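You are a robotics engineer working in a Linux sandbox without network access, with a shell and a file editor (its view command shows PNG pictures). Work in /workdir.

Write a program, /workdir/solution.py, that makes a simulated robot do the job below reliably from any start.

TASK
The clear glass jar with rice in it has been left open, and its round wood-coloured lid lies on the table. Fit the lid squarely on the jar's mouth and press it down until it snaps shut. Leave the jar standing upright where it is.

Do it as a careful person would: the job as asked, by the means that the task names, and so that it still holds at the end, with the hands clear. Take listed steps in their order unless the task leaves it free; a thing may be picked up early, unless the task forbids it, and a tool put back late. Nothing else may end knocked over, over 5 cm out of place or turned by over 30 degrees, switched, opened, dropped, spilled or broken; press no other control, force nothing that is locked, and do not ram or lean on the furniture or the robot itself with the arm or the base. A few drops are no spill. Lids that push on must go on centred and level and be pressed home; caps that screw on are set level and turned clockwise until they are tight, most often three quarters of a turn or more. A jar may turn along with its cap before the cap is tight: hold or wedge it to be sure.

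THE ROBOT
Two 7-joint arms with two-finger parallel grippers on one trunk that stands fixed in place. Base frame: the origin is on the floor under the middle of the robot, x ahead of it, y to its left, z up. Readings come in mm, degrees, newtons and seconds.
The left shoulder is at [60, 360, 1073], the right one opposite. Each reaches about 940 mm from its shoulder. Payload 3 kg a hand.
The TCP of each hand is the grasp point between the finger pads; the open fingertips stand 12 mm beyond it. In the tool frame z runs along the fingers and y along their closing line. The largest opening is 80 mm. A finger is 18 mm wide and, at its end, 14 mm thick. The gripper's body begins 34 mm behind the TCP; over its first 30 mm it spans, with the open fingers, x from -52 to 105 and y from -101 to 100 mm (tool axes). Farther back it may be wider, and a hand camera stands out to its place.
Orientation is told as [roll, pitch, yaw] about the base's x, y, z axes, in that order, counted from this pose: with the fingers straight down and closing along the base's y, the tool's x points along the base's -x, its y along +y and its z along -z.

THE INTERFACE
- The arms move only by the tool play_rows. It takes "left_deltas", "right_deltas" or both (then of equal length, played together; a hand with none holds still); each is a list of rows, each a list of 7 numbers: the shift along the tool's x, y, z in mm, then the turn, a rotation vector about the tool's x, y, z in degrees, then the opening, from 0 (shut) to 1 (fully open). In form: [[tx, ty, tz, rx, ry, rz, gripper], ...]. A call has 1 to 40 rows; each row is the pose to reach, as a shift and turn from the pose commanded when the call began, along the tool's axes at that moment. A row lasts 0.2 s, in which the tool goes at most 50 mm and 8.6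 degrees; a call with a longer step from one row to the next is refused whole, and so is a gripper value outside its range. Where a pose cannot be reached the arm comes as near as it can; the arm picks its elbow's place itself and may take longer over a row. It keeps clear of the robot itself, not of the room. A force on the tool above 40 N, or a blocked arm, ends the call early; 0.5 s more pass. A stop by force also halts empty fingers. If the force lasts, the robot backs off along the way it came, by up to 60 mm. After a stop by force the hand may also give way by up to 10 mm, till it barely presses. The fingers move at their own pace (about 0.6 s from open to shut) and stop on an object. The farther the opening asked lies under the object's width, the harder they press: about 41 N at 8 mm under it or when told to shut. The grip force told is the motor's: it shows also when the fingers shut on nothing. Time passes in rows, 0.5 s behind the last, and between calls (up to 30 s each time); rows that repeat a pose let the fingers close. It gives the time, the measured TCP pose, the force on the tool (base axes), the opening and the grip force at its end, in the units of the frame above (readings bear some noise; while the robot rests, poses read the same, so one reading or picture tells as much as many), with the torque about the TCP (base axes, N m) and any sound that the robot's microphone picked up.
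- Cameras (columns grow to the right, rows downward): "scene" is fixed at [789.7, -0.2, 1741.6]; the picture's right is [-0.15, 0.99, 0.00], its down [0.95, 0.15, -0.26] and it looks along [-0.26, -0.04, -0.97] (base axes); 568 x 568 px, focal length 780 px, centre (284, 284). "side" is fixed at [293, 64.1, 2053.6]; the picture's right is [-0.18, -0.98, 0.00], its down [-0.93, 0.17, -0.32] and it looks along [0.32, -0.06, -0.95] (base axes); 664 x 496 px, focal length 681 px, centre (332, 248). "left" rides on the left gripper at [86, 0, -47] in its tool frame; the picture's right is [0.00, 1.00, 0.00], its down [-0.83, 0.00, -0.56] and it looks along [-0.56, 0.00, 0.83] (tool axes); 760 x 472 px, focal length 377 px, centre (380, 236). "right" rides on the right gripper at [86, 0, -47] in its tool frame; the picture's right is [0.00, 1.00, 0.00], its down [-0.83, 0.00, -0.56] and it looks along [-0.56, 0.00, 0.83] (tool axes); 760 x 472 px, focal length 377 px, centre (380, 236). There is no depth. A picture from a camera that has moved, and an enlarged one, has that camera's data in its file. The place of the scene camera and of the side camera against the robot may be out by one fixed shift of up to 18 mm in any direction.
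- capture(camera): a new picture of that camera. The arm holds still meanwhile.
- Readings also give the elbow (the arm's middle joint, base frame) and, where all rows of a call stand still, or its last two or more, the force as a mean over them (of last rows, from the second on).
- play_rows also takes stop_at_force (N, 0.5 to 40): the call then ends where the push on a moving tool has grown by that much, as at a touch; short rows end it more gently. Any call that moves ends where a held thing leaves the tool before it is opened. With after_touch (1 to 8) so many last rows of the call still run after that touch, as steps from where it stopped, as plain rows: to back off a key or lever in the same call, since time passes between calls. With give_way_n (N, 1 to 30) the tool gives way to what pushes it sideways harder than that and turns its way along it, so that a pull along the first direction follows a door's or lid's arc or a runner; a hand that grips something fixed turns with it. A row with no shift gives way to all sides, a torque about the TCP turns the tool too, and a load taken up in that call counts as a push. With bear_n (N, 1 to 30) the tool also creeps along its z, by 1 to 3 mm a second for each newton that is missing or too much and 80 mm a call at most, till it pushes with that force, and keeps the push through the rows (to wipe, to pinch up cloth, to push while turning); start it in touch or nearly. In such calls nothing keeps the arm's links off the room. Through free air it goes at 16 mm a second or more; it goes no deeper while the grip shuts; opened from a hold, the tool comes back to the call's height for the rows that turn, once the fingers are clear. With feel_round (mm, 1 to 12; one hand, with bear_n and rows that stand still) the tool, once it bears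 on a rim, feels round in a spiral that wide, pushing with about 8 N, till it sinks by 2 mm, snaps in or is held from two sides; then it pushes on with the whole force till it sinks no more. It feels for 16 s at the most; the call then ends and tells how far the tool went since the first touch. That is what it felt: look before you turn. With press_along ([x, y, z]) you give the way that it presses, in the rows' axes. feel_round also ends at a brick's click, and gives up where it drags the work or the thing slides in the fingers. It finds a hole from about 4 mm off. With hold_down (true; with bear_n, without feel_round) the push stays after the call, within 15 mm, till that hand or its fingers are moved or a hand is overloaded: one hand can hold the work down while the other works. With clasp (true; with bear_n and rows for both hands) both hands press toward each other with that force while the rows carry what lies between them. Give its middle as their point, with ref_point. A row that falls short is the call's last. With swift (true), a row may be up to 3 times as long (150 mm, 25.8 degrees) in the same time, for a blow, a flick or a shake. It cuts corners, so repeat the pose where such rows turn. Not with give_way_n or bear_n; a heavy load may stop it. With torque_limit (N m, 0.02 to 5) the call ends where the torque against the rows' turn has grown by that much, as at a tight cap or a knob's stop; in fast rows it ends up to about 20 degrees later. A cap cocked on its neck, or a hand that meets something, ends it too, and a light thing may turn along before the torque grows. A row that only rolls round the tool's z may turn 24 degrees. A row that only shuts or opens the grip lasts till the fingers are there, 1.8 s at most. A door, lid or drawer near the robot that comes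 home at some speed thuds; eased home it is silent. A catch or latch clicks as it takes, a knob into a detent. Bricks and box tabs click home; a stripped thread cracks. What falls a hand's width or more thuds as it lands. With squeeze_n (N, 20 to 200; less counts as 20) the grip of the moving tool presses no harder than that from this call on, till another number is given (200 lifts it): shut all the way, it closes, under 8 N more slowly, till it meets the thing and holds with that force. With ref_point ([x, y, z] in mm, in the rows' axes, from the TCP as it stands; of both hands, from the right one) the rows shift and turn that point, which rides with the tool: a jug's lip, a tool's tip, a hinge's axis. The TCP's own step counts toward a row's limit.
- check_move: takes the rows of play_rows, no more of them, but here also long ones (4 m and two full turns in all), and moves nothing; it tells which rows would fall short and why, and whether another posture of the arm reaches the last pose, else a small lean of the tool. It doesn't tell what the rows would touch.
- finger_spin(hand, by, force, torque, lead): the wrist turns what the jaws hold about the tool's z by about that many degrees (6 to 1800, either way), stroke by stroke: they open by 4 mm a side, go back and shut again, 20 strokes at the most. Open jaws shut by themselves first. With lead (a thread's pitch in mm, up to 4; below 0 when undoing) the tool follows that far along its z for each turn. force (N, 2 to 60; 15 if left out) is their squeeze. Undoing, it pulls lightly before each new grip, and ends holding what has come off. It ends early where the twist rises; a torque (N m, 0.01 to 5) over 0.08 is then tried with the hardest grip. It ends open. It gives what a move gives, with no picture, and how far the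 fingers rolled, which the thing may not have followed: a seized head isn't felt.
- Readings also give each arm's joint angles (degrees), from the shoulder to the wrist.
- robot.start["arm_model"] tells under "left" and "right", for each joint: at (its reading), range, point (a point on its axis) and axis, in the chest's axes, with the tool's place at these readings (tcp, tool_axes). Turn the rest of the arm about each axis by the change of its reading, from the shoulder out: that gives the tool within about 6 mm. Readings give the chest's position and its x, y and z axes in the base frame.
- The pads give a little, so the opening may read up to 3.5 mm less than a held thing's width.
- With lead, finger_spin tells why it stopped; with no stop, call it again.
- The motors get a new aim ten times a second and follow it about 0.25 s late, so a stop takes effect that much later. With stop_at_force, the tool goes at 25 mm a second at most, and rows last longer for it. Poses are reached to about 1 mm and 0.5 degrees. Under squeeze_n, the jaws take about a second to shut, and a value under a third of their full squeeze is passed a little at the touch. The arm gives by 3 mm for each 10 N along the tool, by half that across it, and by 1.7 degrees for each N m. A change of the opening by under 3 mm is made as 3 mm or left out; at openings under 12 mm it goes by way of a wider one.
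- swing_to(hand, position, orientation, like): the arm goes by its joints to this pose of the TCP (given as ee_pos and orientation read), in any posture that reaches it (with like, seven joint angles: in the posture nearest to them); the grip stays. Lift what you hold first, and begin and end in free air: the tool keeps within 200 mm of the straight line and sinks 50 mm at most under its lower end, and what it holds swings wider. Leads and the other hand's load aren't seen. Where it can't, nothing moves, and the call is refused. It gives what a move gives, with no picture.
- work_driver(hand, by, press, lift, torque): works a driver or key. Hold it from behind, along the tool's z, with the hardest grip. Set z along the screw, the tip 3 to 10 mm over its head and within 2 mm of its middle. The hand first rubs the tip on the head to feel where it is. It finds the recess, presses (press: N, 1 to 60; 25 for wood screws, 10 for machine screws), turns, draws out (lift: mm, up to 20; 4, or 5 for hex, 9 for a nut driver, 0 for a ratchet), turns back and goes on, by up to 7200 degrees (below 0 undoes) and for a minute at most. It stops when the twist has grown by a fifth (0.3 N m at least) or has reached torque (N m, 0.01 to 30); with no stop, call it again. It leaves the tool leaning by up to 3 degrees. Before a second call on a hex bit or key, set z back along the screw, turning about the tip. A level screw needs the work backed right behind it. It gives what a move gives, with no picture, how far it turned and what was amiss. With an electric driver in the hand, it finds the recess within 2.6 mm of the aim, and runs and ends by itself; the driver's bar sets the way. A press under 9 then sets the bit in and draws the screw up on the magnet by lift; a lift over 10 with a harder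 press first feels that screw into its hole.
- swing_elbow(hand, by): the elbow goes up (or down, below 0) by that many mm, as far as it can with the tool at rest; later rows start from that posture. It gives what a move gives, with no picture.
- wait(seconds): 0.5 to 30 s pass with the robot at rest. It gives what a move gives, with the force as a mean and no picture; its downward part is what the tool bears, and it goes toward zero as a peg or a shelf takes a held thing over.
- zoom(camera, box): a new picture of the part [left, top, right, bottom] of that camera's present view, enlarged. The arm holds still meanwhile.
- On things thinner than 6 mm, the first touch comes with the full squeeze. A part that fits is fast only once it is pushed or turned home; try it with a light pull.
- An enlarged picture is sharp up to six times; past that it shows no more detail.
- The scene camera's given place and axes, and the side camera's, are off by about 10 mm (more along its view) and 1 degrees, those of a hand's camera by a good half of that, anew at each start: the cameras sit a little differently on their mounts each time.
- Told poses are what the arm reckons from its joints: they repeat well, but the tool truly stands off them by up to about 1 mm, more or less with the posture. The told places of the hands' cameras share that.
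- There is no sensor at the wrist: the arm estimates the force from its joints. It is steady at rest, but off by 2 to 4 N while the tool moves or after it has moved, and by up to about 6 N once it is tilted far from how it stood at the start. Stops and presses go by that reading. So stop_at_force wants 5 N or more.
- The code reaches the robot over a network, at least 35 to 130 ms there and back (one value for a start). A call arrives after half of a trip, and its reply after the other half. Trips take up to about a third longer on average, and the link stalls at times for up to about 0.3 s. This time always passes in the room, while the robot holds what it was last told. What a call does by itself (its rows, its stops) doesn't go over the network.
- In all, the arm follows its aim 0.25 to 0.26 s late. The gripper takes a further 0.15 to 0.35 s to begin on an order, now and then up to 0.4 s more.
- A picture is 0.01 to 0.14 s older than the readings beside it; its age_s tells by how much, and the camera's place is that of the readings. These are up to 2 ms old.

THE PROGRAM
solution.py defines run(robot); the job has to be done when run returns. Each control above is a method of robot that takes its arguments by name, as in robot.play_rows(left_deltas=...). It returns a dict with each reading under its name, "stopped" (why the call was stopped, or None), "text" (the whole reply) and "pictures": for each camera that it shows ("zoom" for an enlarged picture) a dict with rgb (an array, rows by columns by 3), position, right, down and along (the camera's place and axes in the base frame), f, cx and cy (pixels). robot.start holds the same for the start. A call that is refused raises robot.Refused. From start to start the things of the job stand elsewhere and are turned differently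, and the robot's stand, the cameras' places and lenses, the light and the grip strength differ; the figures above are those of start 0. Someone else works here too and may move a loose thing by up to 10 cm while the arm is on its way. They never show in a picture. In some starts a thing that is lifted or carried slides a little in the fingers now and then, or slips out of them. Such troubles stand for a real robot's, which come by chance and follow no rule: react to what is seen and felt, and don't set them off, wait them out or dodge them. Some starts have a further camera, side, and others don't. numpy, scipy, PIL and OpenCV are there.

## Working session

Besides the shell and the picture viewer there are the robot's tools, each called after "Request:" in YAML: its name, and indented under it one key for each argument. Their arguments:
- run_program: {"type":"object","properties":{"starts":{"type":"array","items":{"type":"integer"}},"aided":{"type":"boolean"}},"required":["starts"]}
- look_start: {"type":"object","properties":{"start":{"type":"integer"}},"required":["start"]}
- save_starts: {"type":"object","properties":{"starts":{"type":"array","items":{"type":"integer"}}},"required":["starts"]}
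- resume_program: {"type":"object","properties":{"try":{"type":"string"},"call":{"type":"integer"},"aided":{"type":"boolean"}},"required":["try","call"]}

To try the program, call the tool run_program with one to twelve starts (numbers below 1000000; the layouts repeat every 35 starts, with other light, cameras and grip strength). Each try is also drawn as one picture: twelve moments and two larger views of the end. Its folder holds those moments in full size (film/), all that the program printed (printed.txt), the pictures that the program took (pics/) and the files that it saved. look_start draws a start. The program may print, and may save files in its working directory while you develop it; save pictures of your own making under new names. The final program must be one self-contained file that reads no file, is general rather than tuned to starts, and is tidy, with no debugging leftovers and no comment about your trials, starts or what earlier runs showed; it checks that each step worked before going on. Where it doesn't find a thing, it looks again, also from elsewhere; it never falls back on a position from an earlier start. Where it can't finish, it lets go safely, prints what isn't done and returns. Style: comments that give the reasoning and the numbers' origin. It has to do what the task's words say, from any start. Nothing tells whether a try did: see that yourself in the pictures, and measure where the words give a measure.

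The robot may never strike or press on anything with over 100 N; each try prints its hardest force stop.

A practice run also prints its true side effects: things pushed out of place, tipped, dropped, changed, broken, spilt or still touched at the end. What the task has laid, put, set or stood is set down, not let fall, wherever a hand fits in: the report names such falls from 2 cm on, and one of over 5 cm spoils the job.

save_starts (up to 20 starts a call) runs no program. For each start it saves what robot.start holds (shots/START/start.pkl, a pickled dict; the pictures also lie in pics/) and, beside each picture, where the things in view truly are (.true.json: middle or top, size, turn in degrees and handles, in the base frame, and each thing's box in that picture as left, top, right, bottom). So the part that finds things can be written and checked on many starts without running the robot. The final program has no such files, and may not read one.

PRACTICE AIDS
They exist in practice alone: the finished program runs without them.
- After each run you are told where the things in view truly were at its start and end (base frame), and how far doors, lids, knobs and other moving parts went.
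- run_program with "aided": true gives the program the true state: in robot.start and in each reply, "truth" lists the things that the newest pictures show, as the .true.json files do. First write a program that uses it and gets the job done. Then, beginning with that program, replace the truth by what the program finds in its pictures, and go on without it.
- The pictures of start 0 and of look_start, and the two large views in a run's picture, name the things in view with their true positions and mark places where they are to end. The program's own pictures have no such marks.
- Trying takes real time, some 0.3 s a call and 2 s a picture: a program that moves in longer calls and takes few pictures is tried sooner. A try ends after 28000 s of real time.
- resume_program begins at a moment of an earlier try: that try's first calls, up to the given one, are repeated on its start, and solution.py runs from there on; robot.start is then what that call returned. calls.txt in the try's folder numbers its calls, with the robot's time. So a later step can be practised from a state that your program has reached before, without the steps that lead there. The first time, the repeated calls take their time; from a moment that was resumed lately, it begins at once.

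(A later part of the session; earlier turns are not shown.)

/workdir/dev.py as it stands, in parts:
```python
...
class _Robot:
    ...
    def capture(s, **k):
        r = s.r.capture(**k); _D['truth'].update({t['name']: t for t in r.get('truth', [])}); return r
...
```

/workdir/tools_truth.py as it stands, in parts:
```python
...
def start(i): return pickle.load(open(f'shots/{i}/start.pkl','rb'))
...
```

Request:
run_program:
  starts: [183,165,166,185,181,158,151,159]
  aided: true

```text
start 183: the program ran to its end; ended at 141 s after 82 calls; force stops 0; side effects: none; picture: runs/038_start183/film.png
truly, at the start (base frame, mm): glass storage jar middle [705.0, 51.0, 882.0], turned -120.0 degrees; lid middle [800.0, -120.0, 813.0], turned -90.0 degrees
truly, at the end (base frame, mm): glass storage jar middle [705.0, 51.0, 882.0], turned -120.0 degrees; lid middle [705.0, 51.0, 968.0], turned -132.0 degrees
truly, parts that move: left soft finger tip turns from 0 (shut) to 40 (open) degrees: -0 at the start, -0 to -0 on the way, -0 at the end; left soft finger upper link turns from 0 (shut) to 40 (open) degrees: -0.1 at the start, -0.1 to -0.1 on the way, -0.1 at the end; left soft finger lower link turns from 0 (shut) to 40 (open) degrees: -0.1 at the start, -0.1 to -0.1 on the way, -0.1 at the end
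HOOK slide to [798.   5. 797.] -30 ('right', 90, 35, 28)
Setback: the hand was stopped while it slid the lid.
plan [805. -56. 796.] (array([ -80. , -138.6,    0. ]), ('right', 75, 35, 0))
The lid has snapped shut on the jar.

start 165: the program ran to its end; ended at 134 s after 80 calls; force stops 1, the hardest at 40 N; side effects: none; picture: runs/038_start165/film.png
truly, at the start (base frame, mm): glass storage jar middle [648.0, 72.0, 882.0], turned -173.0 degrees; lid middle [700.0, -170.0, 813.0], turned -90.0 degrees
truly, at the end (base frame, mm): glass storage jar middle [648.0, 72.0, 882.0], turned -173.0 degrees; lid middle [648.0, 72.0, 968.0], turned -133.0 degrees
HOOK slide to [737.  26. 797.] -25 ('right', 105, 30, 28)
Setback: the hand was stopped while it slid the lid.
plan [717. -85. 797.] (array([-17.4, -98.5,   0. ]), ('right', 90, 5, 0))
The lid has snapped shut on the jar.

start 166: the program ran to its end; ended at 134 s after 82 calls; force stops 0; side effects: none; picture: runs/038_start166/film.png
truly, at the start (base frame, mm): glass storage jar middle [784.0, 59.0, 882.0], turned 68.0 degrees; lid middle [750.0, -120.0, 813.0], turned -90.0 degrees
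truly, at the end (base frame, mm): glass storage jar middle [784.0, 59.0, 882.0], turned 68.0 degrees; lid middle [784.0, 59.0, 968.0], turned -131.0 degrees
HOOK slide to [831. -28. 797.] -50 ('right', 75, 35, 28)
Setback: the hand was stopped while it slid the lid.
plan [810. -48. 798.] (array([ -96.4, -114.9,    0. ]), ('right', 75, 25, 28))
The lid has snapped shut on the jar.

start 185: the program ran to its end; ended at 138 s after 82 calls; force stops 0; side effects: none; picture: runs/038_start185/film.png
truly, at the start (base frame, mm): glass storage jar middle [795.0, 19.0, 882.0], turned 113.0 degrees; lid middle [750.0, -120.0, 813.0], turned -90.0 degrees
truly, at the end (base frame, mm): glass storage jar middle [795.0, 19.0, 882.0], turned 112.0 degrees; lid middle [795.0, 19.0, 968.0], turned -129.0 degrees
truly, parts that move: left soft finger tip turns from 0 (shut) to 40 (open) degrees: -0 at the start, -0 to -0 on the way, -0 at the end; left soft finger upper link turns from 0 (shut) to 40 (open) degrees: -0.1 at the start, -0.1 to -0.1 on the way, -0.1 at the end; left soft finger lower link turns from 0 (shut) to 40 (open) degrees: -0.1 at the start, -0.1 to -0.1 on the way, -0.1 at the end; left soft finger root turns from 0 (shut) to 40 (open) degrees: -0.2 at the start, -0.2 to -0.2 on the way, -0.2 at the end
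HOOK slide to [ 862. -160.  797.] -68 ('right', 45, 30, 0)
plan [ 844. -151.  802.] (array([-112.8,  -41. ,    0. ]), ('right', 60, 30, 0))
The lid has snapped shut on the jar.

start 181: the program ran to its end; ended at 118 s after 91 calls; force stops 0; side effects: none; picture: runs/038_start181/film.png
truly, at the start (base frame, mm): glass storage jar middle [689.0, 140.0, 882.0], turned 19.0 degrees; lid middle [700.0, -120.0, 813.0], turned -90.0 degrees
truly, at the end (base frame, mm): glass storage jar middle [691.0, 143.0, 882.0], turned 14.0 degrees; lid middle [691.0, 143.0, 968.0], turned -120.0 degrees
The lid lies askew on the jar; taking it up again.
The lid has snapped shut on the jar.

start 158: the program ran to its end; ended at 105 s after 66 calls; force stops 0; side effects: none; picture: runs/038_start158/film.png
truly, at the start (base frame, mm): glass storage jar middle [654.0, 173.0, 882.0], turned 20.0 degrees; lid middle [700.0, -120.0, 813.0], turned -90.0 degrees
truly, at the end (base frame, mm): glass storage jar middle [654.0, 173.0, 882.0], turned 20.0 degrees; lid middle [654.0, 173.0, 968.0], turned -125.0 degrees
The jar does not show where it was; looking for it.
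The lid has snapped shut on the jar.

start 151: the program ran to its end; ended at 187 s after 127 calls; force stops 0; side effects: none; picture: runs/038_start151/film.png
truly, at the start (base frame, mm): glass storage jar middle [651.0, 180.0, 882.0], turned 123.0 degrees; lid middle [700.0, -70.0, 813.0], turned -90.0 degrees
truly, at the end (base frame, mm): glass storage jar middle [651.0, 180.0, 882.0], turned 123.0 degrees; lid middle [651.0, 180.0, 968.0], turned -121.0 degrees
Setback: HOOK.
Setback: HOOK.
The lid has snapped shut on the jar.

start 159: the program ran to its end; ended at 116 s after 90 calls; force stops 0; side effects: none; picture: runs/038_start159/film.png
truly, at the start (base frame, mm): glass storage jar middle [797.0, 100.0, 882.0], turned 59.0 degrees; lid middle [750.0, -120.0, 813.0], turned -90.0 degrees
truly, at the end (base frame, mm): glass storage jar middle [801.0, 100.0, 882.0], turned 56.0 degrees; lid middle [801.0, 100.0, 968.0], turned -122.0 degrees
The lid lies askew on the jar; taking it up again.
The lid has snapped shut on the jar.
```

```bash
cd /workdir && for s in 183 165 166 185; do echo == $s; grep "slide_if_needed r" runs/038_start$s/log.txt | cut -c1-230; done; echo; grep -h "slide_if_needed [rl]" runs/02[348]*/log.txt runs/03[457]*/log.txt | grep -A2 "stopped in row" | grep -v "^--" | cut -c1-150 | awk 'NR%3!=1' | head -70
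```

```text
== 183
  5.0 slide_if_needed r [ 809.6 -279.9 1027.2] e[0.  0.4 0.4] F[-0.9 -1.3  1.4] g76.0/0.1 
  6.7 slide_if_needed r [ 802.5 -149.3 1029.9] e[-0.4  0.5 -0.9] F[ 0.1 -1.1  0.1] g40.2/0.0 
 14.3 slide_if_needed r [ 803.1 -149.3  856.2] e[0.2 0.5 0.4] F[-0.3  0.9  0.7] g40.2/0.2 
 17.5 slide_if_needed r [ 803.5 -149.7  840.6] e[0. 0. 0.] F[-0.7 -0.3  1.1] g40.2/0.1 {'stopped in row 13 (right hand)': 'the force on the tool changed by as much as was asked; the commanded p'}
 18.4 slide_if_needed r [ 803.5 -149.7  840.5] e[0.  0.  2.9] F[ 1.  -0.5  4.8] g39.8/0.0 
 22.1 slide_if_needed r [798.4 -85.2 840.8] e[0. 0. 0.] F[-0.1 -0.2  0.8] g40.2/0.0 {'stopped in row 15 (right hand)': 'the force on the tool changed by as much as was asked; the commanded p'}
 32.5 slide_if_needed r [ 770.2 -183.1 1025.7] e[-0.7  0.5 -0.8] F[-0.4 -0.2 -0.3] g76.0/0.0 
 34.2 slide_if_needed r [ 799.5  -57.6 1028.9] e[-0.1  0.7 -0.4] F[-0.1 -1.4 -0.7] g40.2/0.0 
 41.8 slide_if_needed r [799.1 -58.4 853.8] e[-0.5 -0.1 -0.5] F[-0.3  0.4  0.8] g40.2/0.0 
 44.6 slide_if_needed r [800.4 -58.3 840.9] e[0. 0. 0.] F[ 0.  -1.   0.8] g40.2/0.1 {'stopped in row 12 (right hand)': 'the force on the tool changed by as much as was asked; the commanded p'}
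 45.6 slide_if_needed r [800.4 -58.2 840.7] e[0.  0.1 2.8] F[-1.2 -1.4  5.3] g40.2/0.5 
 52.8 slide_if_needed r [ 720.5 -195.1  840.7] e[0.1 1.8 3.8] F[1.3 1.9 7.8] g39.8/0.1 
== 165
  5.5 slide_if_needed r [ 733.8 -304.8 1027.3] e[-0.7  0.4  0.7] F[ 0.9 -0.2 -1.6] g76.0/0.1 
  7.4 slide_if_needed r [ 706.9 -194.1 1028.4] e[ 0.1  0.8 -0.2] F[ 0.4 -0.8 -2.3] g40.0/0.1 
 15.0 slide_if_needed r [ 707.3 -194.8  853.4] e[ 0.5  0.1 -0.2] F[ 2.  -1.9 -1.4] g40.0/0.0 
 17.6 slide_if_needed r [ 707.3 -194.7  840.8] e[0. 0. 0.] F[0.7 0.6 2. ] g40.0/0.1 {'stopped in row 10 (right hand)': 'the force on the tool changed by as much as was asked; the commanded p'}
 18.6 slide_if_needed r [ 707.4 -194.7  840.7] e[0.1 0.  2.9] F[-1.6  0.6  7.5] g40.0/0.2 
 23.3 slide_if_needed r [ 726.  -102.3  841.2] e[0. 0. 0.] F[-0.7  0.  -0.1] g40.0/0.0 {'stops so far': '1, the hardest at 40 N', 'stopped in row 21 (right hand)': 'the force on the tool passed its limit at 40 N (the readings are 
 34.2 slide_if_needed r [ 717.4  -93.1 1023.8] e[ 0.1  0.6 -0.8] F[ 1.  -0.8  0.2] g76.0/0.0 {'stops so far': '1, the hardest at 40 N'}
 35.8 slide_if_needed r [ 718.   -73.9 1025.4] e[ 0.2 -0.1 -0.3] F[-1.8 -1.4  0.8] g40.0/0.1 {'stops so far': '1, the hardest at 40 N'}
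 43.4 slide_if_needed r [717.9 -74.  850.7] e[ 0.1 -0.2 -0. ] F[ 0.3 -0.3 -2.2] g40.0/0.2 {'stops so far': '1, the hardest at 40 N'}
 46.1 slide_if_needed r [718.5 -73.7 839.1] e[0. 0. 0.] F[ 1.2 -1.  -2.3] g40.0/0.1 {'stops so far': '1, the hardest at 40 N', 'stopped in row 11 (right hand)': 'the force on the tool changed by as much as was asked; the commanded
 47.2 slide_if_needed r [718.8 -73.6 839. ] e[0.3 0.1 2.9] F[-0.6 -1.6  2.8] g40.1/0.0 {'stops so far': '1, the hardest at 40 N'}
 52.0 slide_if_needed r [ 701.  -170.8  838.7] e[-0.1  1.4  3.6] F[2.1 2.4 7.1] g40.0/0.1 {'stops so far': '1, the hardest at 40 N'}
== 166
  5.2 slide_if_needed r [ 703.9 -280.9 1026.7] e[ 0.   0.2 -0.2] F[ 1.3 -0.9  0.6] g75.9/0.1 
  7.0 slide_if_needed r [ 744.  -146.9 1026.1] e[ 0.6  0.1 -0.1] F[ 0.  -2.4  0.5] g39.9/0.0 
 14.6 slide_if_needed r [ 743.5 -146.9  851.3] e[0.1 0.1 0.1] F[ 0.5 -0.4  0.7] g39.9/0.0 
 16.9 slide_if_needed r [ 744.1 -147.4  840.4] e[0. 0. 0.] F[ 0.7 -1.6  1.7] g39.9/0.1 {'stopped in row 9 (right hand)': 'the force on the tool changed by as much as was asked; the commanded p'}
 17.9 slide_if_needed r [ 744.2 -147.3  840.3] e[0.1 0.1 2.9] F[-0.5 -0.8  8. ] g40.2/0.5 
 23.1 slide_if_needed r [814.5 -67.2 840.6] e[0. 0. 0.] F[-0.1 -1.6  2.3] g39.9/0.1 {'stopped in row 23 (right hand)': 'the force on the tool changed by as much as was asked; the commanded p'}
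 32.3 slide_if_needed r [ 781.3 -156.6 1027.4] e[1.  1.  0.1] F[ 0.9 -0.2  0.2] g75.9/0.1 
 33.7 slide_if_needed r [ 810.5  -68.6 1026.3] e[-0.1 -0.5  0. ] F[-0.5 -1.8  0.6] g39.9/0.0 
 41.3 slide_if_needed r [810.9 -67.8 850.9] e[ 0.3  0.3 -0.4] F[ 0.  -1.3  1.8] g39.9/0.1 
 44.1 slide_if_needed r [811.4 -67.6 840.3] e[0. 0. 0.] F[-0.1 -1.6  0.5] g39.9/0.3 {'stopped in row 11 (right hand)': 'the force on the tool changed by as much as was asked; the commanded p'}
 45.1 slide_if_needed r [811.6 -67.6 840.1] e[0.2 0.  2.8] F[-2.  -2.3  4.8] g39.9/0.0 
 51.8 slide_if_needed r [ 716.5 -180.8  840.4] e[1.5 1.7 4.1] F[ 2.3  2.5 10.1] g39.9/0.0 
== 185
  4.4 slide_if_needed r [ 682.8 -197.4 1027.5] e[-0.2  0.2  0.6] F[-0.2  1.4 -0.1] g75.9/0.0 
  6.9 slide_if_needed r [ 754.6 -118.5 1031.2] e[-0.7 -0.4  0.8] F[ 1.3 -0.5 -1.4] g40.0/0.2 
 14.5 slide_if_needed r [ 754.8 -118.5  856.1] e[-0.5 -0.4  0.7] F[-0.1  1.   0.2] g40.0/0.0 
 17.5 slide_if_needed r [ 754.8 -119.5  841. ] e[0. 0. 0.] F[-1.  -1.1  0.7] g40.0/0.3 {'stopped in row 12 (right hand)': 'the force on the tool changed by as much as was asked; the commanded p'}
 18.5 slide_if_needed r [ 754.9 -118.7  841.1] e[0.1 0.8 3.1] F[-2.8 -0.3  5.8] g40.0/0.1 
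 23.5 slide_if_needed r [ 856.9 -156.1  841.2] e[-0.2  1.8  4.2] F[-3.1  2.6  5.6] g39.8/0.1 
 34.8 slide_if_needed r [ 789.6 -242.6 1031.6] e[-0.2  1.5 -0.6] F[-0.5 -0.1 -2.7] g75.9/0.0 
 37.3 slide_if_needed r [ 845.8 -147.7 1031. ] e[-0.4  0.5  0.3] F[-1.7  2.5 -1.8] g40.0/0.0 
 45.6 slide_if_needed r [ 846.4 -145.5  856.4] e[0.2 2.7 0.7] F[-1.2  0.4 -2.1] g40.0/0.0 
 48.5 slide_if_needed r [ 846.4 -145.9  841.3] e[0. 0. 0.] F[-0.5 -1.   0. ] g40.0/0.1 {'stopped in row 11 (right hand)': 'the force on the tool changed by as much as was asked; the commanded p'}
 49.5 slide_if_needed r [ 846.6 -145.9  841.1] e[0.2 0.  2.8] F[-2.5  1.1  2.4] g40.3/0.2 
 55.1 slide_if_needed r [ 734.9 -187.4  841. ] e[ 1.3 -0.5  3.7] F[2.  2.7 6.3] g39.8/0.0 

 19.1 slide_if_needed r [ 760.6 -116.6  837.7] e[ 0.1 -0.2  3. ] F[-1.7  0.   5.9] g40.0 
 21.8 slide_if_needed r [ 735.8 -159.6  837.3] e[0.3 0.1 3.6] F[2.5 1.4 7. ] g40.0 
 18.8 slide_if_needed r [ 752.7 -112.1  838.4] e[0.1 0.  3. ] F[-0.2 -2.1  5.3] g40.2 
 22.1 slide_if_needed r [ 733.4 -167.3  838.2] e[1.3 1.2 3.8] F[1.2 4.2 5.4] g39.9 
 17.8 slide_if_needed r [ 755.6 -111.7  837.4] e[ 0.  -0.1  3. ] F[-1.9  0.2  5.3] g40.3 
 20.6 slide_if_needed r [ 731.3 -153.3  837.3] e[0.7 1.6 3.9] F[0.6 3.5 5.8] g39.9 
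 17.7 slide_if_needed r [ 706.2 -114.   839.4] e[0.1 0.  2.9] F[ 0.3 -0.2  9.6] g40.0 
 20.8 slide_if_needed r [ 677.4 -164.5  839.7] e[1.3 1.5 4.2] F[3.1 4.7 7.9] g40.0 
 18.0 slide_if_needed r [ 759.  -116.2  838.4] e[0. 0. 3.] F[-2.2 -0.8  4.8] g40.0 
 20.4 slide_if_needed r [ 734.4 -145.5  838.4] e[1.1 1.3 4. ] F[1.6 1.3 5.6] g39.9 
 17.4 slide_if_needed r [806.7 -67.5 840.2] e[ 0.1 -0.5  3. ] F[-0.8 -0.5  5.2] g40.1 
 18.9 slide_if_needed r [795.2 -81.9 840.3] e[1.5 0.4 4.1] F[ 0.   2.2 11.6] g39.6 
 39.6 slide_if_needed r [801.1 -77.8 840.1] e[0.1 0.  2.8] F[-0.8 -0.5  6.4] g40.1 
 41.1 slide_if_needed r [794.3 -95.8 840.2] e[0.1 0.8 3.9] F[0.3 1.8 5.4] g39.8 
 19.0 slide_if_needed r [ 760.2 -158.4  838.2] e[0.1 0.  3. ] F[-3.5 -3.   6.2] g40.0 
 20.6 slide_if_needed r [ 753.7 -175.1  838.2] e[0.4 2.1 4. ] F[0.5 3.  5.6] g39.8 
 17.5 slide_if_needed r [ 704.  -116.8  839.8] e[0.  0.  2.9] F[-0.2  0.9  6.1] g40.0 
 20.6 slide_if_needed r [ 694.6 -173.8  839.7] e[1.  2.1 3.8] F[2.2 3.8 8.2] g40.0 
 19.4 slide_if_needed r [ 810.3 -125.1  839. ] e[-0.4  0.1  2.9] F[-2.9 -0.5  4.7] g40.0 
 20.9 slide_if_needed r [ 796.1 -113.5  839.1] e[ 0.7 -1.2  4. ] F[ 2.4 -1.2  4.4] g40.0 
 18.4 slide_if_needed r [ 758.7 -117.4  837.6] e[ 0.  -0.3  3. ] F[-2.7  0.7  5. ] g40.0 
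 21.7 slide_if_needed r [ 731.5 -166.8  837.5] e[0. 0. 0.] F[-2.6 -0.5 -1.6] g40.0 {'stopped in row 14 (right hand)': 'the force on the tool changed b
 31.1 slide_if_needed r [ 734.8 -161.1 1026.5] e[-0.2 -0.2  0.1] F[-2.2  1.4 -1.2] g40.0 
 41.7 slide_if_needed r [ 735.4 -161.1  837.5] e[0. 0. 0.] F[-1.8  1.3 -2. ] g40.0 {'stopped in row 12 (right hand)': 'the force on the tool changed b
 45.0 slide_if_needed r [ 722.8 -197.9  837.5] e[1.1 0.8 4. ] F[-2.   2.2  8.6] g39.7 
 17.3 slide_if_needed r [ 806.8 -121.1  838.9] e[0. 0. 0.] F[0.7 0.3 1.2] g40.0 {'stopped in row 12 (right hand)': 'the force on the tool changed by a
 19.9 slide_if_needed r [ 796.6 -104.   838.9] e[-0.2 -0.2  4. ] F[0.8 0.3 5.7] g39.6 
 17.7 slide_if_needed r [707.9 -68.2 837.3] e[0. 0. 0.] F[ 1.9 -0.7  1.9] g40.0 {'stopped in row 13 (right hand)': 'the force on the tool changed by a
 23.0 slide_if_needed r [ 677.8 -151.   837.4] e[0.7 1.8 4.1] F[1.7 3.3 6.7] g40.0 
 18.6 slide_if_needed r [ 807.6 -120.5  838.6] e[0. 0. 0.] F[ 0.8 -0.2 -0.4] g40.2 {'stopped in row 14 (right hand)': 'the force on the tool changed b
 24.8 slide_if_needed r [ 737.5 -203.9  838.5] e[0.6 0.9 3.9] F[1.4 3.5 4.7] g39.8 
 18.1 slide_if_needed r [ 752.6 -160.8  837.8] e[0. 0. 0.] F[-0.2  0.9  0.6] g40.0 {'stopped in row 12 (right hand)': 'the force on the tool changed b
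 23.4 slide_if_needed r [ 708.6 -238.9  837.9] e[ 1.  -0.2  4.1] F[3.1 3.3 6.1] g40.0 
 16.1 slide_if_needed r [ 754.6 -122.   840.7] e[0. 0. 0.] F[ 0.7  2.4 -0.1] g40.1 {'stopped in row 10 (right hand)': 'the force on the tool changed b
 20.3 slide_if_needed r [ 725.3 -172.8  840.4] e[0.7 1.2 3.7] F[2.  4.4 6.6] g40.1 
 18.9 slide_if_needed r [ 807.6 -118.7  839.9] e[0. 0. 0.] F[-1.1  0.6 -0.3] g40.2 {'stopped in row 12 (right hand)': 'the force on the tool changed b
 24.6 slide_if_needed r [ 744.  -193.   839.9] e[0.7 2.3 4. ] F[-0.3  2.8  7.4] g39.8 
 19.8 slide_if_needed r [ 764.9 -172.7  837.5] e[0. 0. 0.] F[0.5 0.2 0.8] g39.9 {'stopped in row 15 (right hand)': 'the force on the tool changed by a
 25.3 slide_if_needed r [ 707.5 -241.1  837.5] e[0.5 0.5 4. ] F[0.5 0.8 8. ] g39.9 
 17.7 slide_if_needed r [ 755.5 -116.7  840.8] e[0. 0. 0.] F[-1.8  1.6  1.5] g40.0 {'stopped in row 12 (right hand)': 'the force on the tool changed b
 21.9 slide_if_needed r [ 717.9 -162.1  841.1] e[1.  0.6 4.3] F[1.8 0.4 5.3] g39.8 
 17.5 slide_if_needed r [ 759.7 -159.1  838.1] e[0. 0. 0.] F[-1.2 -0.5  1.9] g40.0/0.0 {'stopped in row 14 (right hand)': 'the force on the tool chang
 20.2 slide_if_needed r [ 754.4 -176.1  838.2] e[1.5 1.8 4.1] F[0.3 2.2 5.6] g39.8/0.0 
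 17.5 slide_if_needed r [ 705.  -115.   839.6] e[0. 0. 0.] F[ 2.6 -0.1 -0.1] g40.0/0.1 {'stopped in row 10 (right hand)': 'the force on the tool chang
 21.2 slide_if_needed r [ 667.9 -145.5  839.4] e[1.2 1.6 3.8] F[3.3 2.1 8.5] g39.9/0.0 
150.3 slide_if_needed r [647.8 -22.2 840.7] e[0. 0. 0.] F[2.8 2.3 0.7] g39.8/0.2 {'stopped in row 9 (right hand)': 'the force on the tool changed by a
153.6 slide_if_needed r [628.2 -54.4 840.3] e[0.4 2.4 3.6] F[4.8 6.1 7.9] g39.6/0.0 
 16.4 slide_if_needed r [ 758.9 -164.9  837.7] e[0. 0. 0.] F[-0.7 -0.1  0. ] g40.0/0.1 {'stopped in row 12 (right hand)': 'the force on the tool chang
 19.0 slide_if_needed r [ 749.6 -181.8  837.7] e[0.7 0.4 4. ] F[1.3 1.  6.1] g40.0/0.3 
 58.8 slide_if_needed r [ 762.  -114.7  837.5] e[0. 0. 0.] F[-1.2  0.1 -0.4] g39.9/0.0 {'stopped in row 12 (right hand)': 'the force on the tool chang
 61.4 slide_if_needed r [ 752.6 -130.9  837.8] e[0.6 1.1 4.3] F[-1.4  3.1  5.3] g39.9/0.0 
 68.2 slide_if_needed r [680.9 -81.8 839.6] e[0. 0. 0.] F[-0.3  0.5 -1.1] g39.4/0.1 {'stopped in row 11 (right hand)': 'the force on the tool changed 
 73.6 slide_if_needed r [ 697.4 -170.3  839.4] e[0.9 0.1 3.8] F[-0.2  0.7  4.9] g39.4/0.3 
160.3 slide_if_needed r [580.7 -56.2 837.5] e[0. 0. 0.] F[0.8 0.6 0.5] g40.0/0.8 {'stopped in row 9 (right hand)': 'the force on the tool changed by a
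162.7 slide_if_needed r [593.5 -59.2 837.5] e[0. 0. 0.] F[ 0.7 -0.4  0.4] g40.0/0.4 {'stops so far': '1, the hardest at 40 N', 'stopped in row 5 (righ
169.4 slide_if_needed r [ 586.3  -58.2 1024.2] e[ 0.2  1.  -0.2] F[ 0.8  1.  -2.1] g75.9/0.0 {'stops so far': '1, the hardest at 40 N'}
180.9 slide_if_needed r [586.9 -57.5 837.4] e[0. 0. 0.] F[2.5 1.6 0. ] g40.0/0.0 {'stops so far': '1, the hardest at 40 N', 'stopped in row 8 (right h
181.9 slide_if_needed r [587.  -57.3 837.3] e[0.1 0.2 2.9] F[0.1 0.  6.5] g40.0/0.1 {'stops so far': '1, the hardest at 40 N'}
204.0 slide_if_needed r [620.2 -58.3 837.4] e[0. 0. 0.] F[ 1.1  0.6 -0.5] g40.0/0.1 {'stops so far': '1, the hardest at 40 N', 'stopped in row 8 (righ
205.0 slide_if_needed r [620.3 -58.2 837.3] e[0.1 0.1 2.9] F[-1.  -0.6  5.3] g39.8/0.1 {'stops so far': '1, the hardest at 40 N'}
 52.4 slide_if_needed r [ 714.9  -67.8 1033.1] e[ 0.4 -0.8 -0.6] F[-1.5 -0.4  2.1] g76.0/0.1 
 54.1 slide_if_needed r [ 802.7   25.8 1036.3] e[-0.3 -1.   0.7] F[-1.6  0.3  2. ] g40.1/0.1 
 66.3 slide_if_needed r [802.8  27.2 840.8] e[0.  0.1 2.9] F[-3.3  1.6  6.1] g40.1/0.1 
 71.1 slide_if_needed r [754.  -59.7 840.7] e[ 1.2 -0.2  3.8] F[-0.7  1.9  6. ] g40.1/0.1 
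 19.2 slide_if_needed r [ 808.  -118.4  839.8] e[0.1 0.1 2.9] F[-2.9 -1.5  6.4] g40.2/0.3 
 24.0 slide_if_needed r [ 744.  -192.8  839.7] e[0.4 2.3 3.8] F[1.9 2.2 6.4] g39.8/0.0 
 19.0 slide_if_needed r [ 759.6 -158.4  838.2] e[0.1 0.1 3. ] F[-2.9 -1.9  7.3] g40.0/0.0 
 20.6 slide_if_needed r [ 753.6 -175.5  838.2] e[0.9 1.8 4. ] F[-0.5  0.9  4.9] g39.8/0.0 
 18.1 slide_if_needed r [ 705.2 -117.2  839.9] e[0.1 0.  2.8] F[ 2.3 -1.   4.9] g40.0/0.3 
 21.3 slide_if_needed r [ 695.1 -174.   839.7] e[0.4 2.3 3.6] F[1. 4. 8.] g40.0/0.1 
```

```bash
cd /workdir && head -12 runs/038_start165/calls.txt | tail -4; cat > solution.py <<'E'
def run(robot):
    print(robot.start['stopped'])
    print(robot.start['text'][:1500])
    robot.capture(camera='right')
E
grep -B1 -A22 "HOOK before" runs/038_start181/log.txt | cut -c1-220
```

```text
9 18.6 s play_rows
10 23.3 s play_rows
11 25.9 s play_rows
12 29.2 s play_rows
      FIT put_on_jar/set_in jar right #18 ok n=2 q=0.98 chi=0.5 [688.5 139.7] err [-0.5 -0.3  0.5]
HOOK before let_go
 54.1 put_on_jar/set_in l [680.8 182.  990.7] e[ 2.  10.9  1.4] F[ 2.6 19.5 -2.4] g78.3/10.6 r [681.3  97.9 990.6] e[ 2.5 -8.7 -0.9] F[ -2.1 -20.4  -0.8] g78.3/10.2 
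 55.5 put_on_jar/set_in l [689.3 186.3 991. ] e[ 1.5 11.2  1.7] F[ 2.6 17.4 -1. ] g78.3/10.9 r [690.  102.2 991.4] e[ 2.2 -8.4 -0.1] F[ -3.3 -19.4   0.9] g78.3/9.9 
 56.5 put_on_jar/set_in l [689.7 185.4 988.1] e[ 1.9 10.3  1.8] F[ 1.1 17.9 -0.2] g78.3/11.0 r [690.2 101.5 988.4] e[ 2.4 -9.1 -0.1] F[ -1.2 -18.8   1. ] g78.3/9.8 
 59.1 put_on_jar/set_in/let_go l [690.3 190.6 989.6] e[0. 0. 0.] F[-0.6  2.7  0.6] g67.3/1.2 r [690.8  98.1 987.7] e[0. 0. 0.] F[ 1.2 -2.  -0.6] g75.6/0.3 {'stopped in row 6 (right hand)': 'the held thing left the tool; 
 60.3 put_on_jar/set_in/let_go l [686.5 197.2 988.5] e[-0.5 -1.9  0.4] F[ 1.  -1.  -0.2] g75.6/0.0 r [687.5  89.2 988.5] e[-0.2  1.5  0.1] F[-0.2 -0.4 -0.4] g75.6/0.1 
 61.5 lies_square/look_at_mouth l [673.8 220.9 988.8] e[-0.5 -1.6  0.3] F[ 1.2  0.1 -0.3] g75.6/0.0 r [673.2  59.2 987.9] e[-1.1  1.7 -0.6] F[ 0.1  0.1 -0.4] g75.6/0.0 
      LOOK lies_square/look_at_mouth gla[690,140,882]t0 lid[696,143,973]t15 felt None table 800.5
      FIT lies_square/look_at_mouth lid right #20 ok n=2 q=0.97 chi=4.9 [698.1 144.3 960.9   7.3 -12.9] err [-0.7 -0.3  0. ]
 63.1 take_off_jar/look_at_mouth l [683.  224.3 988.7] e[-0.5 -2.5  0.2] F[0.1 0.2 0.2] g75.6/0.0 r [682.3  63.3 988.4] e[-1.2  1.6 -0.1] F[-1.1  0.3  1.3] g75.6/0.0 
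      LOOK take_off_jar/look_at_mouth gla[690,140,882]t0 lid[696,143,973]t15 felt None table 800.5
      FIT take_off_jar/look_at_mouth lid right #22 ok n=2 q=0.98 chi=3.9 [698.3 144.3 961.    7.1 -13. ] err [-0.5 -0.3  0.1]
 65.1 take_off_jar l [679.3 212.3 989.2] e[-0.5 -1.5  0.4] F[1.2 0.7 0.4] g75.6/0.0 r [681.6  70.3 970.3] e[-0.2  0.7 -0.6] F[ 0.2 -1.   0.3] g75.6/0.0 
 69.0 take_off_jar/grip l [691.3 185.2 989.3] e[ 4.  11.6  3.9] F[ 4.  22.6  3.6] g78.3/8.4 r [689.4  99.7 976.6] e[ 1.2 -9.8 -0.8] F[ -7.5 -24.6   0.3] g78.7/6.8 
 69.8 take_off_jar/grip l [691.5 185.3 988.8] e[ 4.2 11.7  5.8] F[ 4.3 22.4  6.3] g78.3/9.1 r [689.6 100.  976.6] e[ 1.4 -9.5 -3.2] F[ -7.9 -23.4  -3.1] g78.7/6.3 
 72.2 take_off_jar l [ 690.4  183.5 1009.8] e[3.1 9.9 1.8] F[ 4.3 19.9  0.4] g78.3/11.3 r [ 691.7  100.3 1003.3] e[ 3.5 -9.2 -1.5] F[ -2.1 -19.4  -3. ] g77.5/6.7 
      LOOK take_off_jar gla[691,143,882]t0 lid[703,144,997]t16 felt [704.9 143.6 986.7   3.9 -13.4] table 800.5
      FIT take_off_jar/see_held_lid lid right #24 ok n=2 q=0.97 chi=1.3 [705.3 143.7 985.3   3.  -15.6] err [-1.1 -1.   0.4]
 74.1 take_off_jar/steer_lid l [ 696.6  185.2 1010.5] e[ 2.8 10.3  0.1] F[ 6.2 20.7 -1.1] g79.4/13.5 r [ 697.1  102.  1010. ] e[ 2.8 -8.7 -0.4] F[ -4.4 -21.4  -0.1] g77.5/6.6 
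 75.3 put_on_jar/bring_to_jar/lift_to/carry l [ 697.   185.7 1024.5] e[ 2.9 10.2 -0. ] F[ 3.9 20.  -4. ] g79.4/13.0 r [ 697.2  102.4 1027.6] e[ 3.7 -8.6  1.2] F[ -2.8 -22.1   0.9] g77.9/6.4 
 77.8 put_on_jar/bring_to_jar/carry l [ 625.2  182.  1025.9] e[ 2.6 10.1  0.5] F[ 4.8 22.1 -2.9] g79.4/12.7 r [ 625.9   98.8 1025.5] e[ 3.3 -8.5  0.1] F[ -1.6 -23.3  -0.2] g77.9/7.5 
      LOOK put_on_jar/bring_to_jar gla[691,143,882]t0 lid[635,141,1014]t2 felt [ 633.8  141.1 1003.2    0.6   -0.1] table 800.5
      FIT put_on_jar/bring_to_jar/see_held_lid lid right #26 ok n=2 q=0.92 chi=1.1 [ 634.   140.9 1001.8   -0.8   -2. ] err [-1.4  0.1  0.3]
```

Request:
resume_program:
  try: "038_start165"
  call: 10
  aided: true

```text
start 165: the program ran to its end; ended at 23 s after 1 calls; force stops 1, the hardest at 40 N; side effects: jar/cap is still touched; picture: runs/039_start165/film.png
truly, at the start (base frame, mm): glass storage jar middle [648.0, 72.0, 882.0], turned -173.0 degrees; lid middle [700.0, -170.0, 813.0], turned -90.0 degrees
truly, at the end (base frame, mm): glass storage jar middle [648.0, 72.0, 882.0], turned -173.0 degrees; lid middle [716.0, -81.0, 813.0], turned -89.0 degrees; large foam sheet middle [1049.0, 97.0, 807.0], turned -90.0 degrees; brown mushroom middle [1075.0, 103.0, 833.0], turned -90.0 degrees
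stopped in row 21 (right hand): the force on the tool passed its limit at 40 N (the readings are from after the stop); the commanded pose is now the measured one
clock: 23.3
left_ee_pos: [519.8, 170.0, 1129.9]
left_orientation: [0.1, -4.9, -9.9]
left_wrist_force: [-0.9, 0.5, -1.8]
left_torque: [-0.15, 0.06, -0.05]
left_finger_gap: 76.0
left_grip_force: 0.0
left_joint angles: [11.6, -13.8, 10.4, 126.0, 1.5, 62.8, 11.3]
left_elbow: [59.9, 345.0, 1399.0]
right_ee_pos: [726.1, -102.2, 841.1]
right_orientation: [-0.1, -29.8, 105.1]
right_wrist_force: [-0.7, 0.0, -0.1]
right_torque: [0.11, -0.09, -0.12]
right_finger_gap: 40.0
right_grip_force: 0.1
right_joint angles: [11.8, 46.7, 4.6, 85.0, 33.6, 53.5, -111.7]
right_elbow: [339.1, -295.0, 1230.0]
right joints allow a turn about the tool's z of: [240.0, -130.0]
chest position: [-0.2, -0.0, 1072.8]
chest axes: [[1.0, 0.0, 0.0], [0.0, 1.0, 0.0], [0.0, 0.0, 1.0]]
stops so far: 1, the hardest at 40 N
stopped in row 21 (right hand): the force on the tool passed its limit at 40 N (the readings are from after the stop); the commanded pose is now the measured one
```

```bash
cd /workdir && cp core.py solution.py && python -m py_compile solution.py && md5sum solution.py && awk 'length>100' solution.py; diff core_v2.py solution.py
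```

```text
14ec5e9899927755a65aa8d358cd2ecc  solution.py
44c44,46
< SPREAD_TIGHT = 24.0     # 7 mm past the touch; the arms give 0.6 mm/N, so about 12 N
---
> # 12 mm past the touch.  The arms give 0.6 mm/N, so that is about 20 N: half of what
> # stops the robot, and the squeeze lasts if one arm trails the other by a centimetre.
> SPREAD_TIGHT = 19.0
173,175c175,177
< def plan_hold(centre):
<     """(facing, lean) for holding the lid at `centre`.  In the air the hands
<     may lean further, which adds reach; they do so only as far as needed."""
---
> def plan_hold(centre, ahead=0.0):
>     """(facing, lean) for holding the lid at `centre`, or so far `ahead` of it.  In the
>     air the hands may lean further, which adds reach; they do so only as far as needed."""
177c179
<         reach = spare_reach(clasp(centre, *option, SPREAD_TIGHT))
---
>         reach = spare_reach(clasp(centre + ahead * heading(option[0]), *option, SPREAD_TIGHT))
183,185c185,193
< def plan_fingertips(points, jar=None):
<     """(hand, azimuth, lean) in which one hand can set its fingertips on all
<     the points, as upright as may be and clear of `jar`; or None."""
---
> def fingertips_on(lid, hand, azimuth, lean, short):
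>     """One hand's pose with its fingertips on the lid's top, `short` of the middle."""
>     point = lid + LID_HEIGHT * UP - short * heading(azimuth)
>     return {hand: hand_pose(point, azimuth, lean, LOWEST_EDGE)}
> 
> 
> def plan_fingertips(places, jar=None, shorts=(0,)):
>     """(hand, azimuth, lean, short) in which one hand can set its fingertips on the lid
>     at all the places, as upright and central as may be and clear of `jar`; or None."""
187,196c195,205
<     for hand, side in SIDES.items():
<         for azimuth in -side * np.arange(-30, 121, 15):
<             for lean in range(0, 36, 5):
<                 poses = [{hand: hand_pose(point, azimuth, lean, LOWEST_EDGE)} for point in points]
<                 reach = min(map(spare_reach, poses))
<                 gap = 60 if jar is None else min(jar_clearance(pose, jar) for pose in poses)
<                 if reach > 10 and gap > 12:
<                     merit = min(reach, 50) + min(gap, 60) - 0.5 * lean - 0.1 * abs(azimuth)
<                     options.append((merit + 0.01 * reach, hand, azimuth, lean))
<     return max(options)[1:] if options else None
---
>     for hand, toe_in, lean, short in itertools.product(SIDES, range(-30, 121, 15),
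>                                                        range(0, 36, 5), shorts):
>         how = hand, -SIDES[hand] * toe_in, lean, short
>         poses = [fingertips_on(place, *how) for place in places]
>         reach = min(map(spare_reach, poses))
>         if reach > 10:
>             gap = 60 if jar is None else min(jar_clearance(pose, jar) for pose in poses)
>             if gap > 12:
>                 merit = min(reach, 50) + 0.01 * reach + min(gap, 60)
>                 options.append((merit - 0.5 * lean - 0.1 * abs(toe_in) - short, how))
>     return max(options)[1] if options else None
200,202c209,215
<     """(shift, hand, azimuth, lean) of the shortest slide over bare table to a place
<     where the lid can be clasped; or None.  The demands on that place, the strictest
<     first, are pairs of a margin for plan_pick and a border of bare table."""
---
>     """The shift and the fingertips' plan of the shortest slide over bare table to a
>     place where the lid can be clasped; or None.  The demands on that place, the
>     strictest first, are pairs of a margin for plan_pick and a border of bare table."""
>     # Fingertips 28 mm short of the middle gain room and reach, and still bear over the plug.
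>     shorts = (0, 28)
>     if plan_fingertips([lid], jar, shorts) is None:
>         return None
212c225
<             how = plan_fingertips([lid + LID_HEIGHT * UP, end + LID_HEIGHT * UP], jar)
---
>             how = plan_fingertips([lid, end], jar, shorts)
214c227
<                 return (end - lid, *how)
---
>                 return end - lid, how
814,815c827,828
<         shift, hand, azimuth, lean = plan
<         on_top = {hand: hand_pose(lid + LID_HEIGHT * UP, azimuth, lean, LOWEST_EDGE)}
---
>         shift, how = plan
>         hand, on_top = how[0], fingertips_on(lid, *how)
877c890
<         """Whether the lid keeps the hands from their aims: by over 10 mm in all
---
>         """Whether the lid keeps the hands from their aims: by some 20 mm in all
880c893
<                                      for hand, (_, axes) in self.arms.aims.items()) < -3
---
>                                      for hand, (_, axes) in self.arms.aims.items()) < -7
884c897
<         a circle of its size: with nothing between them theirs would be 4 mm smaller."""
---
>         a circle of its size: with nothing between them theirs would be 6 mm smaller."""
954c967
<         """Stop 60 mm short of the jar or past it, whichever keeps the lid over
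---
>         """Stop some 60 mm short of the jar or past it, whichever keeps the lid over
961,963c974,978
<         short, past = (above + way * heading(plan_hold(above)[0]) for way in (-60, 60))
<         stop = past if self.room(short) < LID_RADIUS and plan_hold(past)[1] <= 45 else short
<         facing, lean = plan_hold(stop)
---
>         short = above - 60 * heading(plan_hold(above, -60)[0])
>         stops = ([60] if self.room(short) < LID_RADIUS else []) + [-60, -75]
>         # Cameras that lean by more than 45 degrees would see too little of the jar.
>         ahead = next((stop for stop in stops if plan_hold(above, stop)[1] <= 45), -90)
>         facing, lean = plan_hold(above, ahead)
965c980
<         self.carry(stop + 2 * max(lean - 40, 0) * UP, facing, lean)
---
>         self.carry(above + ahead * heading(facing) + 2 * max(lean - 40, 0) * UP, facing, lean)
1071c1086
<         how = plan_fingertips([top])
---
>         how = plan_fingertips([scene.lid])
1074c1089
<         hand, azimuth, lean = how
---
>         hand, on_top = how[0], fingertips_on(scene.lid, *how)
1080,1081c1095,1096
<         arms.move({hand: hand_pose(top + 40 * UP, azimuth, lean, LOWEST_EDGE)})
<         arms.move({hand: hand_pose(top + 10 * UP, azimuth, lean, LOWEST_EDGE)}, 50)
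---
>         arms.move(shifted(on_top, 40 * UP))
>         arms.move(shifted(on_top, 10 * UP), 50)
1101a1117
>         # It must not have sprung back; touch and camera agree to about 2 mm.
1103c1119
<                 or scene.lid[2] > felt + 1.5 or np.linalg.norm(scene.lid_tilt) > 2.5):
---
>                 or scene.lid[2] > felt + 3 or np.linalg.norm(scene.lid_tilt) > 2.5):
```

Request:
run_program:
  starts: [187,188,189,190,191,192,193,194,195,196,197,198]

```text
start 187: the program ran to its end; ended at 107 s after 71 calls; force stops 0; side effects: none; picture: runs/040_start187/film.png
truly, at the start (base frame, mm): glass storage jar middle [769.0, 10.0, 882.0], turned -67.0 degrees
truly, at the end (base frame, mm): glass storage jar middle [769.0, 10.0, 882.0], turned -66.0 degrees; lid middle [769.0, 10.0, 968.0], turned -135.0 degrees
The lid has snapped shut on the jar.

start 188: the program ran to its end; ended at 104 s after 69 calls; force stops 0; side effects: none; picture: runs/040_start188/film.png
truly, at the start (base frame, mm): glass storage jar middle [625.0, 58.0, 882.0], turned 0.0 degrees; lid middle [700.0, -170.0, 813.0], turned -90.0 degrees
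truly, at the end (base frame, mm): glass storage jar middle [625.0, 58.0, 882.0], turned 0.0 degrees; lid middle [626.0, 58.0, 968.0], turned -131.0 degrees
The lid has snapped shut on the jar.

start 189: the program ran to its end; ended at 82 s after 59 calls; force stops 0; side effects: none; picture: runs/040_start189/film.png
truly, at the start (base frame, mm): glass storage jar middle [705.0, 161.0, 882.0], turned -84.0 degrees; lid middle [700.0, -170.0, 813.0], turned -90.0 degrees; egg middle [899.0, 407.0, 834.0], turned -167.0 degrees
truly, at the end (base frame, mm): glass storage jar middle [705.0, 161.0, 882.0], turned -84.0 degrees; lid middle [705.0, 161.0, 968.0], turned -117.0 degrees
The lid has snapped shut on the jar.

start 190: the program ran to its end; ended at 104 s after 74 calls; force stops 0; side effects: none; picture: runs/040_start190/film.png
truly, at the start (base frame, mm): glass storage jar middle [766.0, 146.0, 882.0], turned 162.0 degrees; lid middle [750.0, -70.0, 813.0], turned -90.0 degrees
truly, at the end (base frame, mm): glass storage jar middle [766.0, 146.0, 882.0], turned 162.0 degrees; lid middle [766.0, 146.0, 968.0], turned -145.0 degrees
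The lid has snapped shut on the jar.

start 191: the program ran to its end; ended at 100 s after 70 calls; force stops 0; side effects: none; picture: runs/040_start191/film.png
truly, at the start (base frame, mm): glass storage jar middle [801.0, 33.0, 882.0], turned -32.0 degrees; lid middle [750.0, -170.0, 813.0], turned -90.0 degrees
truly, at the end (base frame, mm): glass storage jar middle [801.0, 33.0, 882.0], turned -32.0 degrees; lid middle [801.0, 33.0, 968.0], turned -134.0 degrees
The lid has snapped shut on the jar.

start 192: the program ran to its end; ended at 103 s after 70 calls; force stops 0; side effects: none; picture: runs/040_start192/film.png
truly, at the start (base frame, mm): glass storage jar middle [782.0, 149.0, 882.0], turned -120.0 degrees; lid middle [750.0, -70.0, 813.0], turned -90.0 degrees
truly, at the end (base frame, mm): glass storage jar middle [782.0, 149.0, 882.0], turned -120.0 degrees; lid middle [782.0, 149.0, 968.0], turned -127.0 degrees
truly, parts that move: left soft finger tip turns from 0 (shut) to 40 (open) degrees: -0 at the start, -0 to -0 on the way, -0 at the end
The lid has snapped shut on the jar.

start 193: the program ran to its end; ended at 80 s after 59 calls; force stops 0; side effects: none; picture: runs/040_start193/film.png
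truly, at the start (base frame, mm): glass storage jar middle [654.0, 173.0, 882.0], turned 20.0 degrees; lid middle [700.0, -120.0, 813.0], turned -90.0 degrees; egg middle [899.0, 458.0, 834.0], turned -167.0 degrees
truly, at the end (base frame, mm): glass storage jar middle [654.0, 173.0, 882.0], turned 20.0 degrees; lid middle [654.0, 173.0, 968.0], turned -127.0 degrees
The lid has snapped shut on the jar.

start 194: the program ran to its end; ended at 77 s after 59 calls; force stops 0; side effects: none; picture: runs/040_start194/film.png
truly, at the start (base frame, mm): glass storage jar middle [797.0, 100.0, 882.0], turned 59.0 degrees; lid middle [750.0, -120.0, 813.0], turned -90.0 degrees
truly, at the end (base frame, mm): glass storage jar middle [797.0, 100.0, 882.0], turned 59.0 degrees; lid middle [797.0, 100.0, 968.0], turned -126.0 degrees
The lid has snapped shut on the jar.

start 195: the program ran to its end; ended at 106 s after 72 calls; force stops 0; side effects: none; picture: runs/040_start195/film.png
truly, at the start (base frame, mm): glass storage jar middle [735.0, -13.0, 882.0], turned 77.0 degrees; lid middle [700.0, -170.0, 813.0], turned -90.0 degrees
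truly, at the end (base frame, mm): glass storage jar middle [735.0, -13.0, 882.0], turned 77.0 degrees; lid middle [735.0, -13.0, 968.0], turned -138.0 degrees
truly, parts that move: left soft finger tip turns from 0 (shut) to 40 (open) degrees: -0 at the start, -0 to -0 on the way, -0 at the end; left soft finger upper link turns from 0 (shut) to 40 (open) degrees: -0.1 at the start, -0.1 to -0.1 on the way, -0.1 at the end; left soft finger lower link turns from 0 (shut) to 40 (open) degrees: -0.1 at the start, -0.1 to -0.1 on the way, -0.1 at the end
The lid has snapped shut on the jar.

start 196: the program ran to its end; ended at 124 s after 79 calls; force stops 0; side effects: none; picture: runs/040_start196/film.png
truly, at the start (base frame, mm): glass storage jar middle [734.0, 213.0, 882.0], turned 108.0 degrees; lid middle [800.0, -120.0, 813.0], turned -90.0 degrees
truly, at the end (base frame, mm): glass storage jar middle [734.0, 214.0, 882.0], turned 107.0 degrees; lid middle [734.0, 214.0, 968.0], turned -127.0 degrees
The jar does not show where it was; looking for it.
The lid has snapped shut on the jar.

start 197: the program ran to its end; ended at 107 s after 70 calls; force stops 0; side effects: none; picture: runs/040_start197/film.png
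truly, at the start (base frame, mm): glass storage jar middle [647.0, 111.0, 882.0], turned 178.0 degrees; lid middle [750.0, -120.0, 813.0], turned -90.0 degrees
truly, at the end (base frame, mm): glass storage jar middle [647.0, 111.0, 882.0], turned 178.0 degrees; lid middle [647.0, 111.0, 968.0], turned -123.0 degrees
The lid has snapped shut on the jar.

start 198: the program ran to its end; ended at 76 s after 58 calls; force stops 0; side effects: none; picture: runs/040_start198/film.png
truly, at the start (base frame, mm): glass storage jar middle [694.0, 214.0, 882.0], turned 116.0 degrees
truly, at the end (base frame, mm): glass storage jar middle [694.0, 214.0, 882.0], turned 116.0 degrees; lid middle [695.0, 214.0, 968.0], turned -123.0 degrees
The lid has snapped shut on the jar.
```

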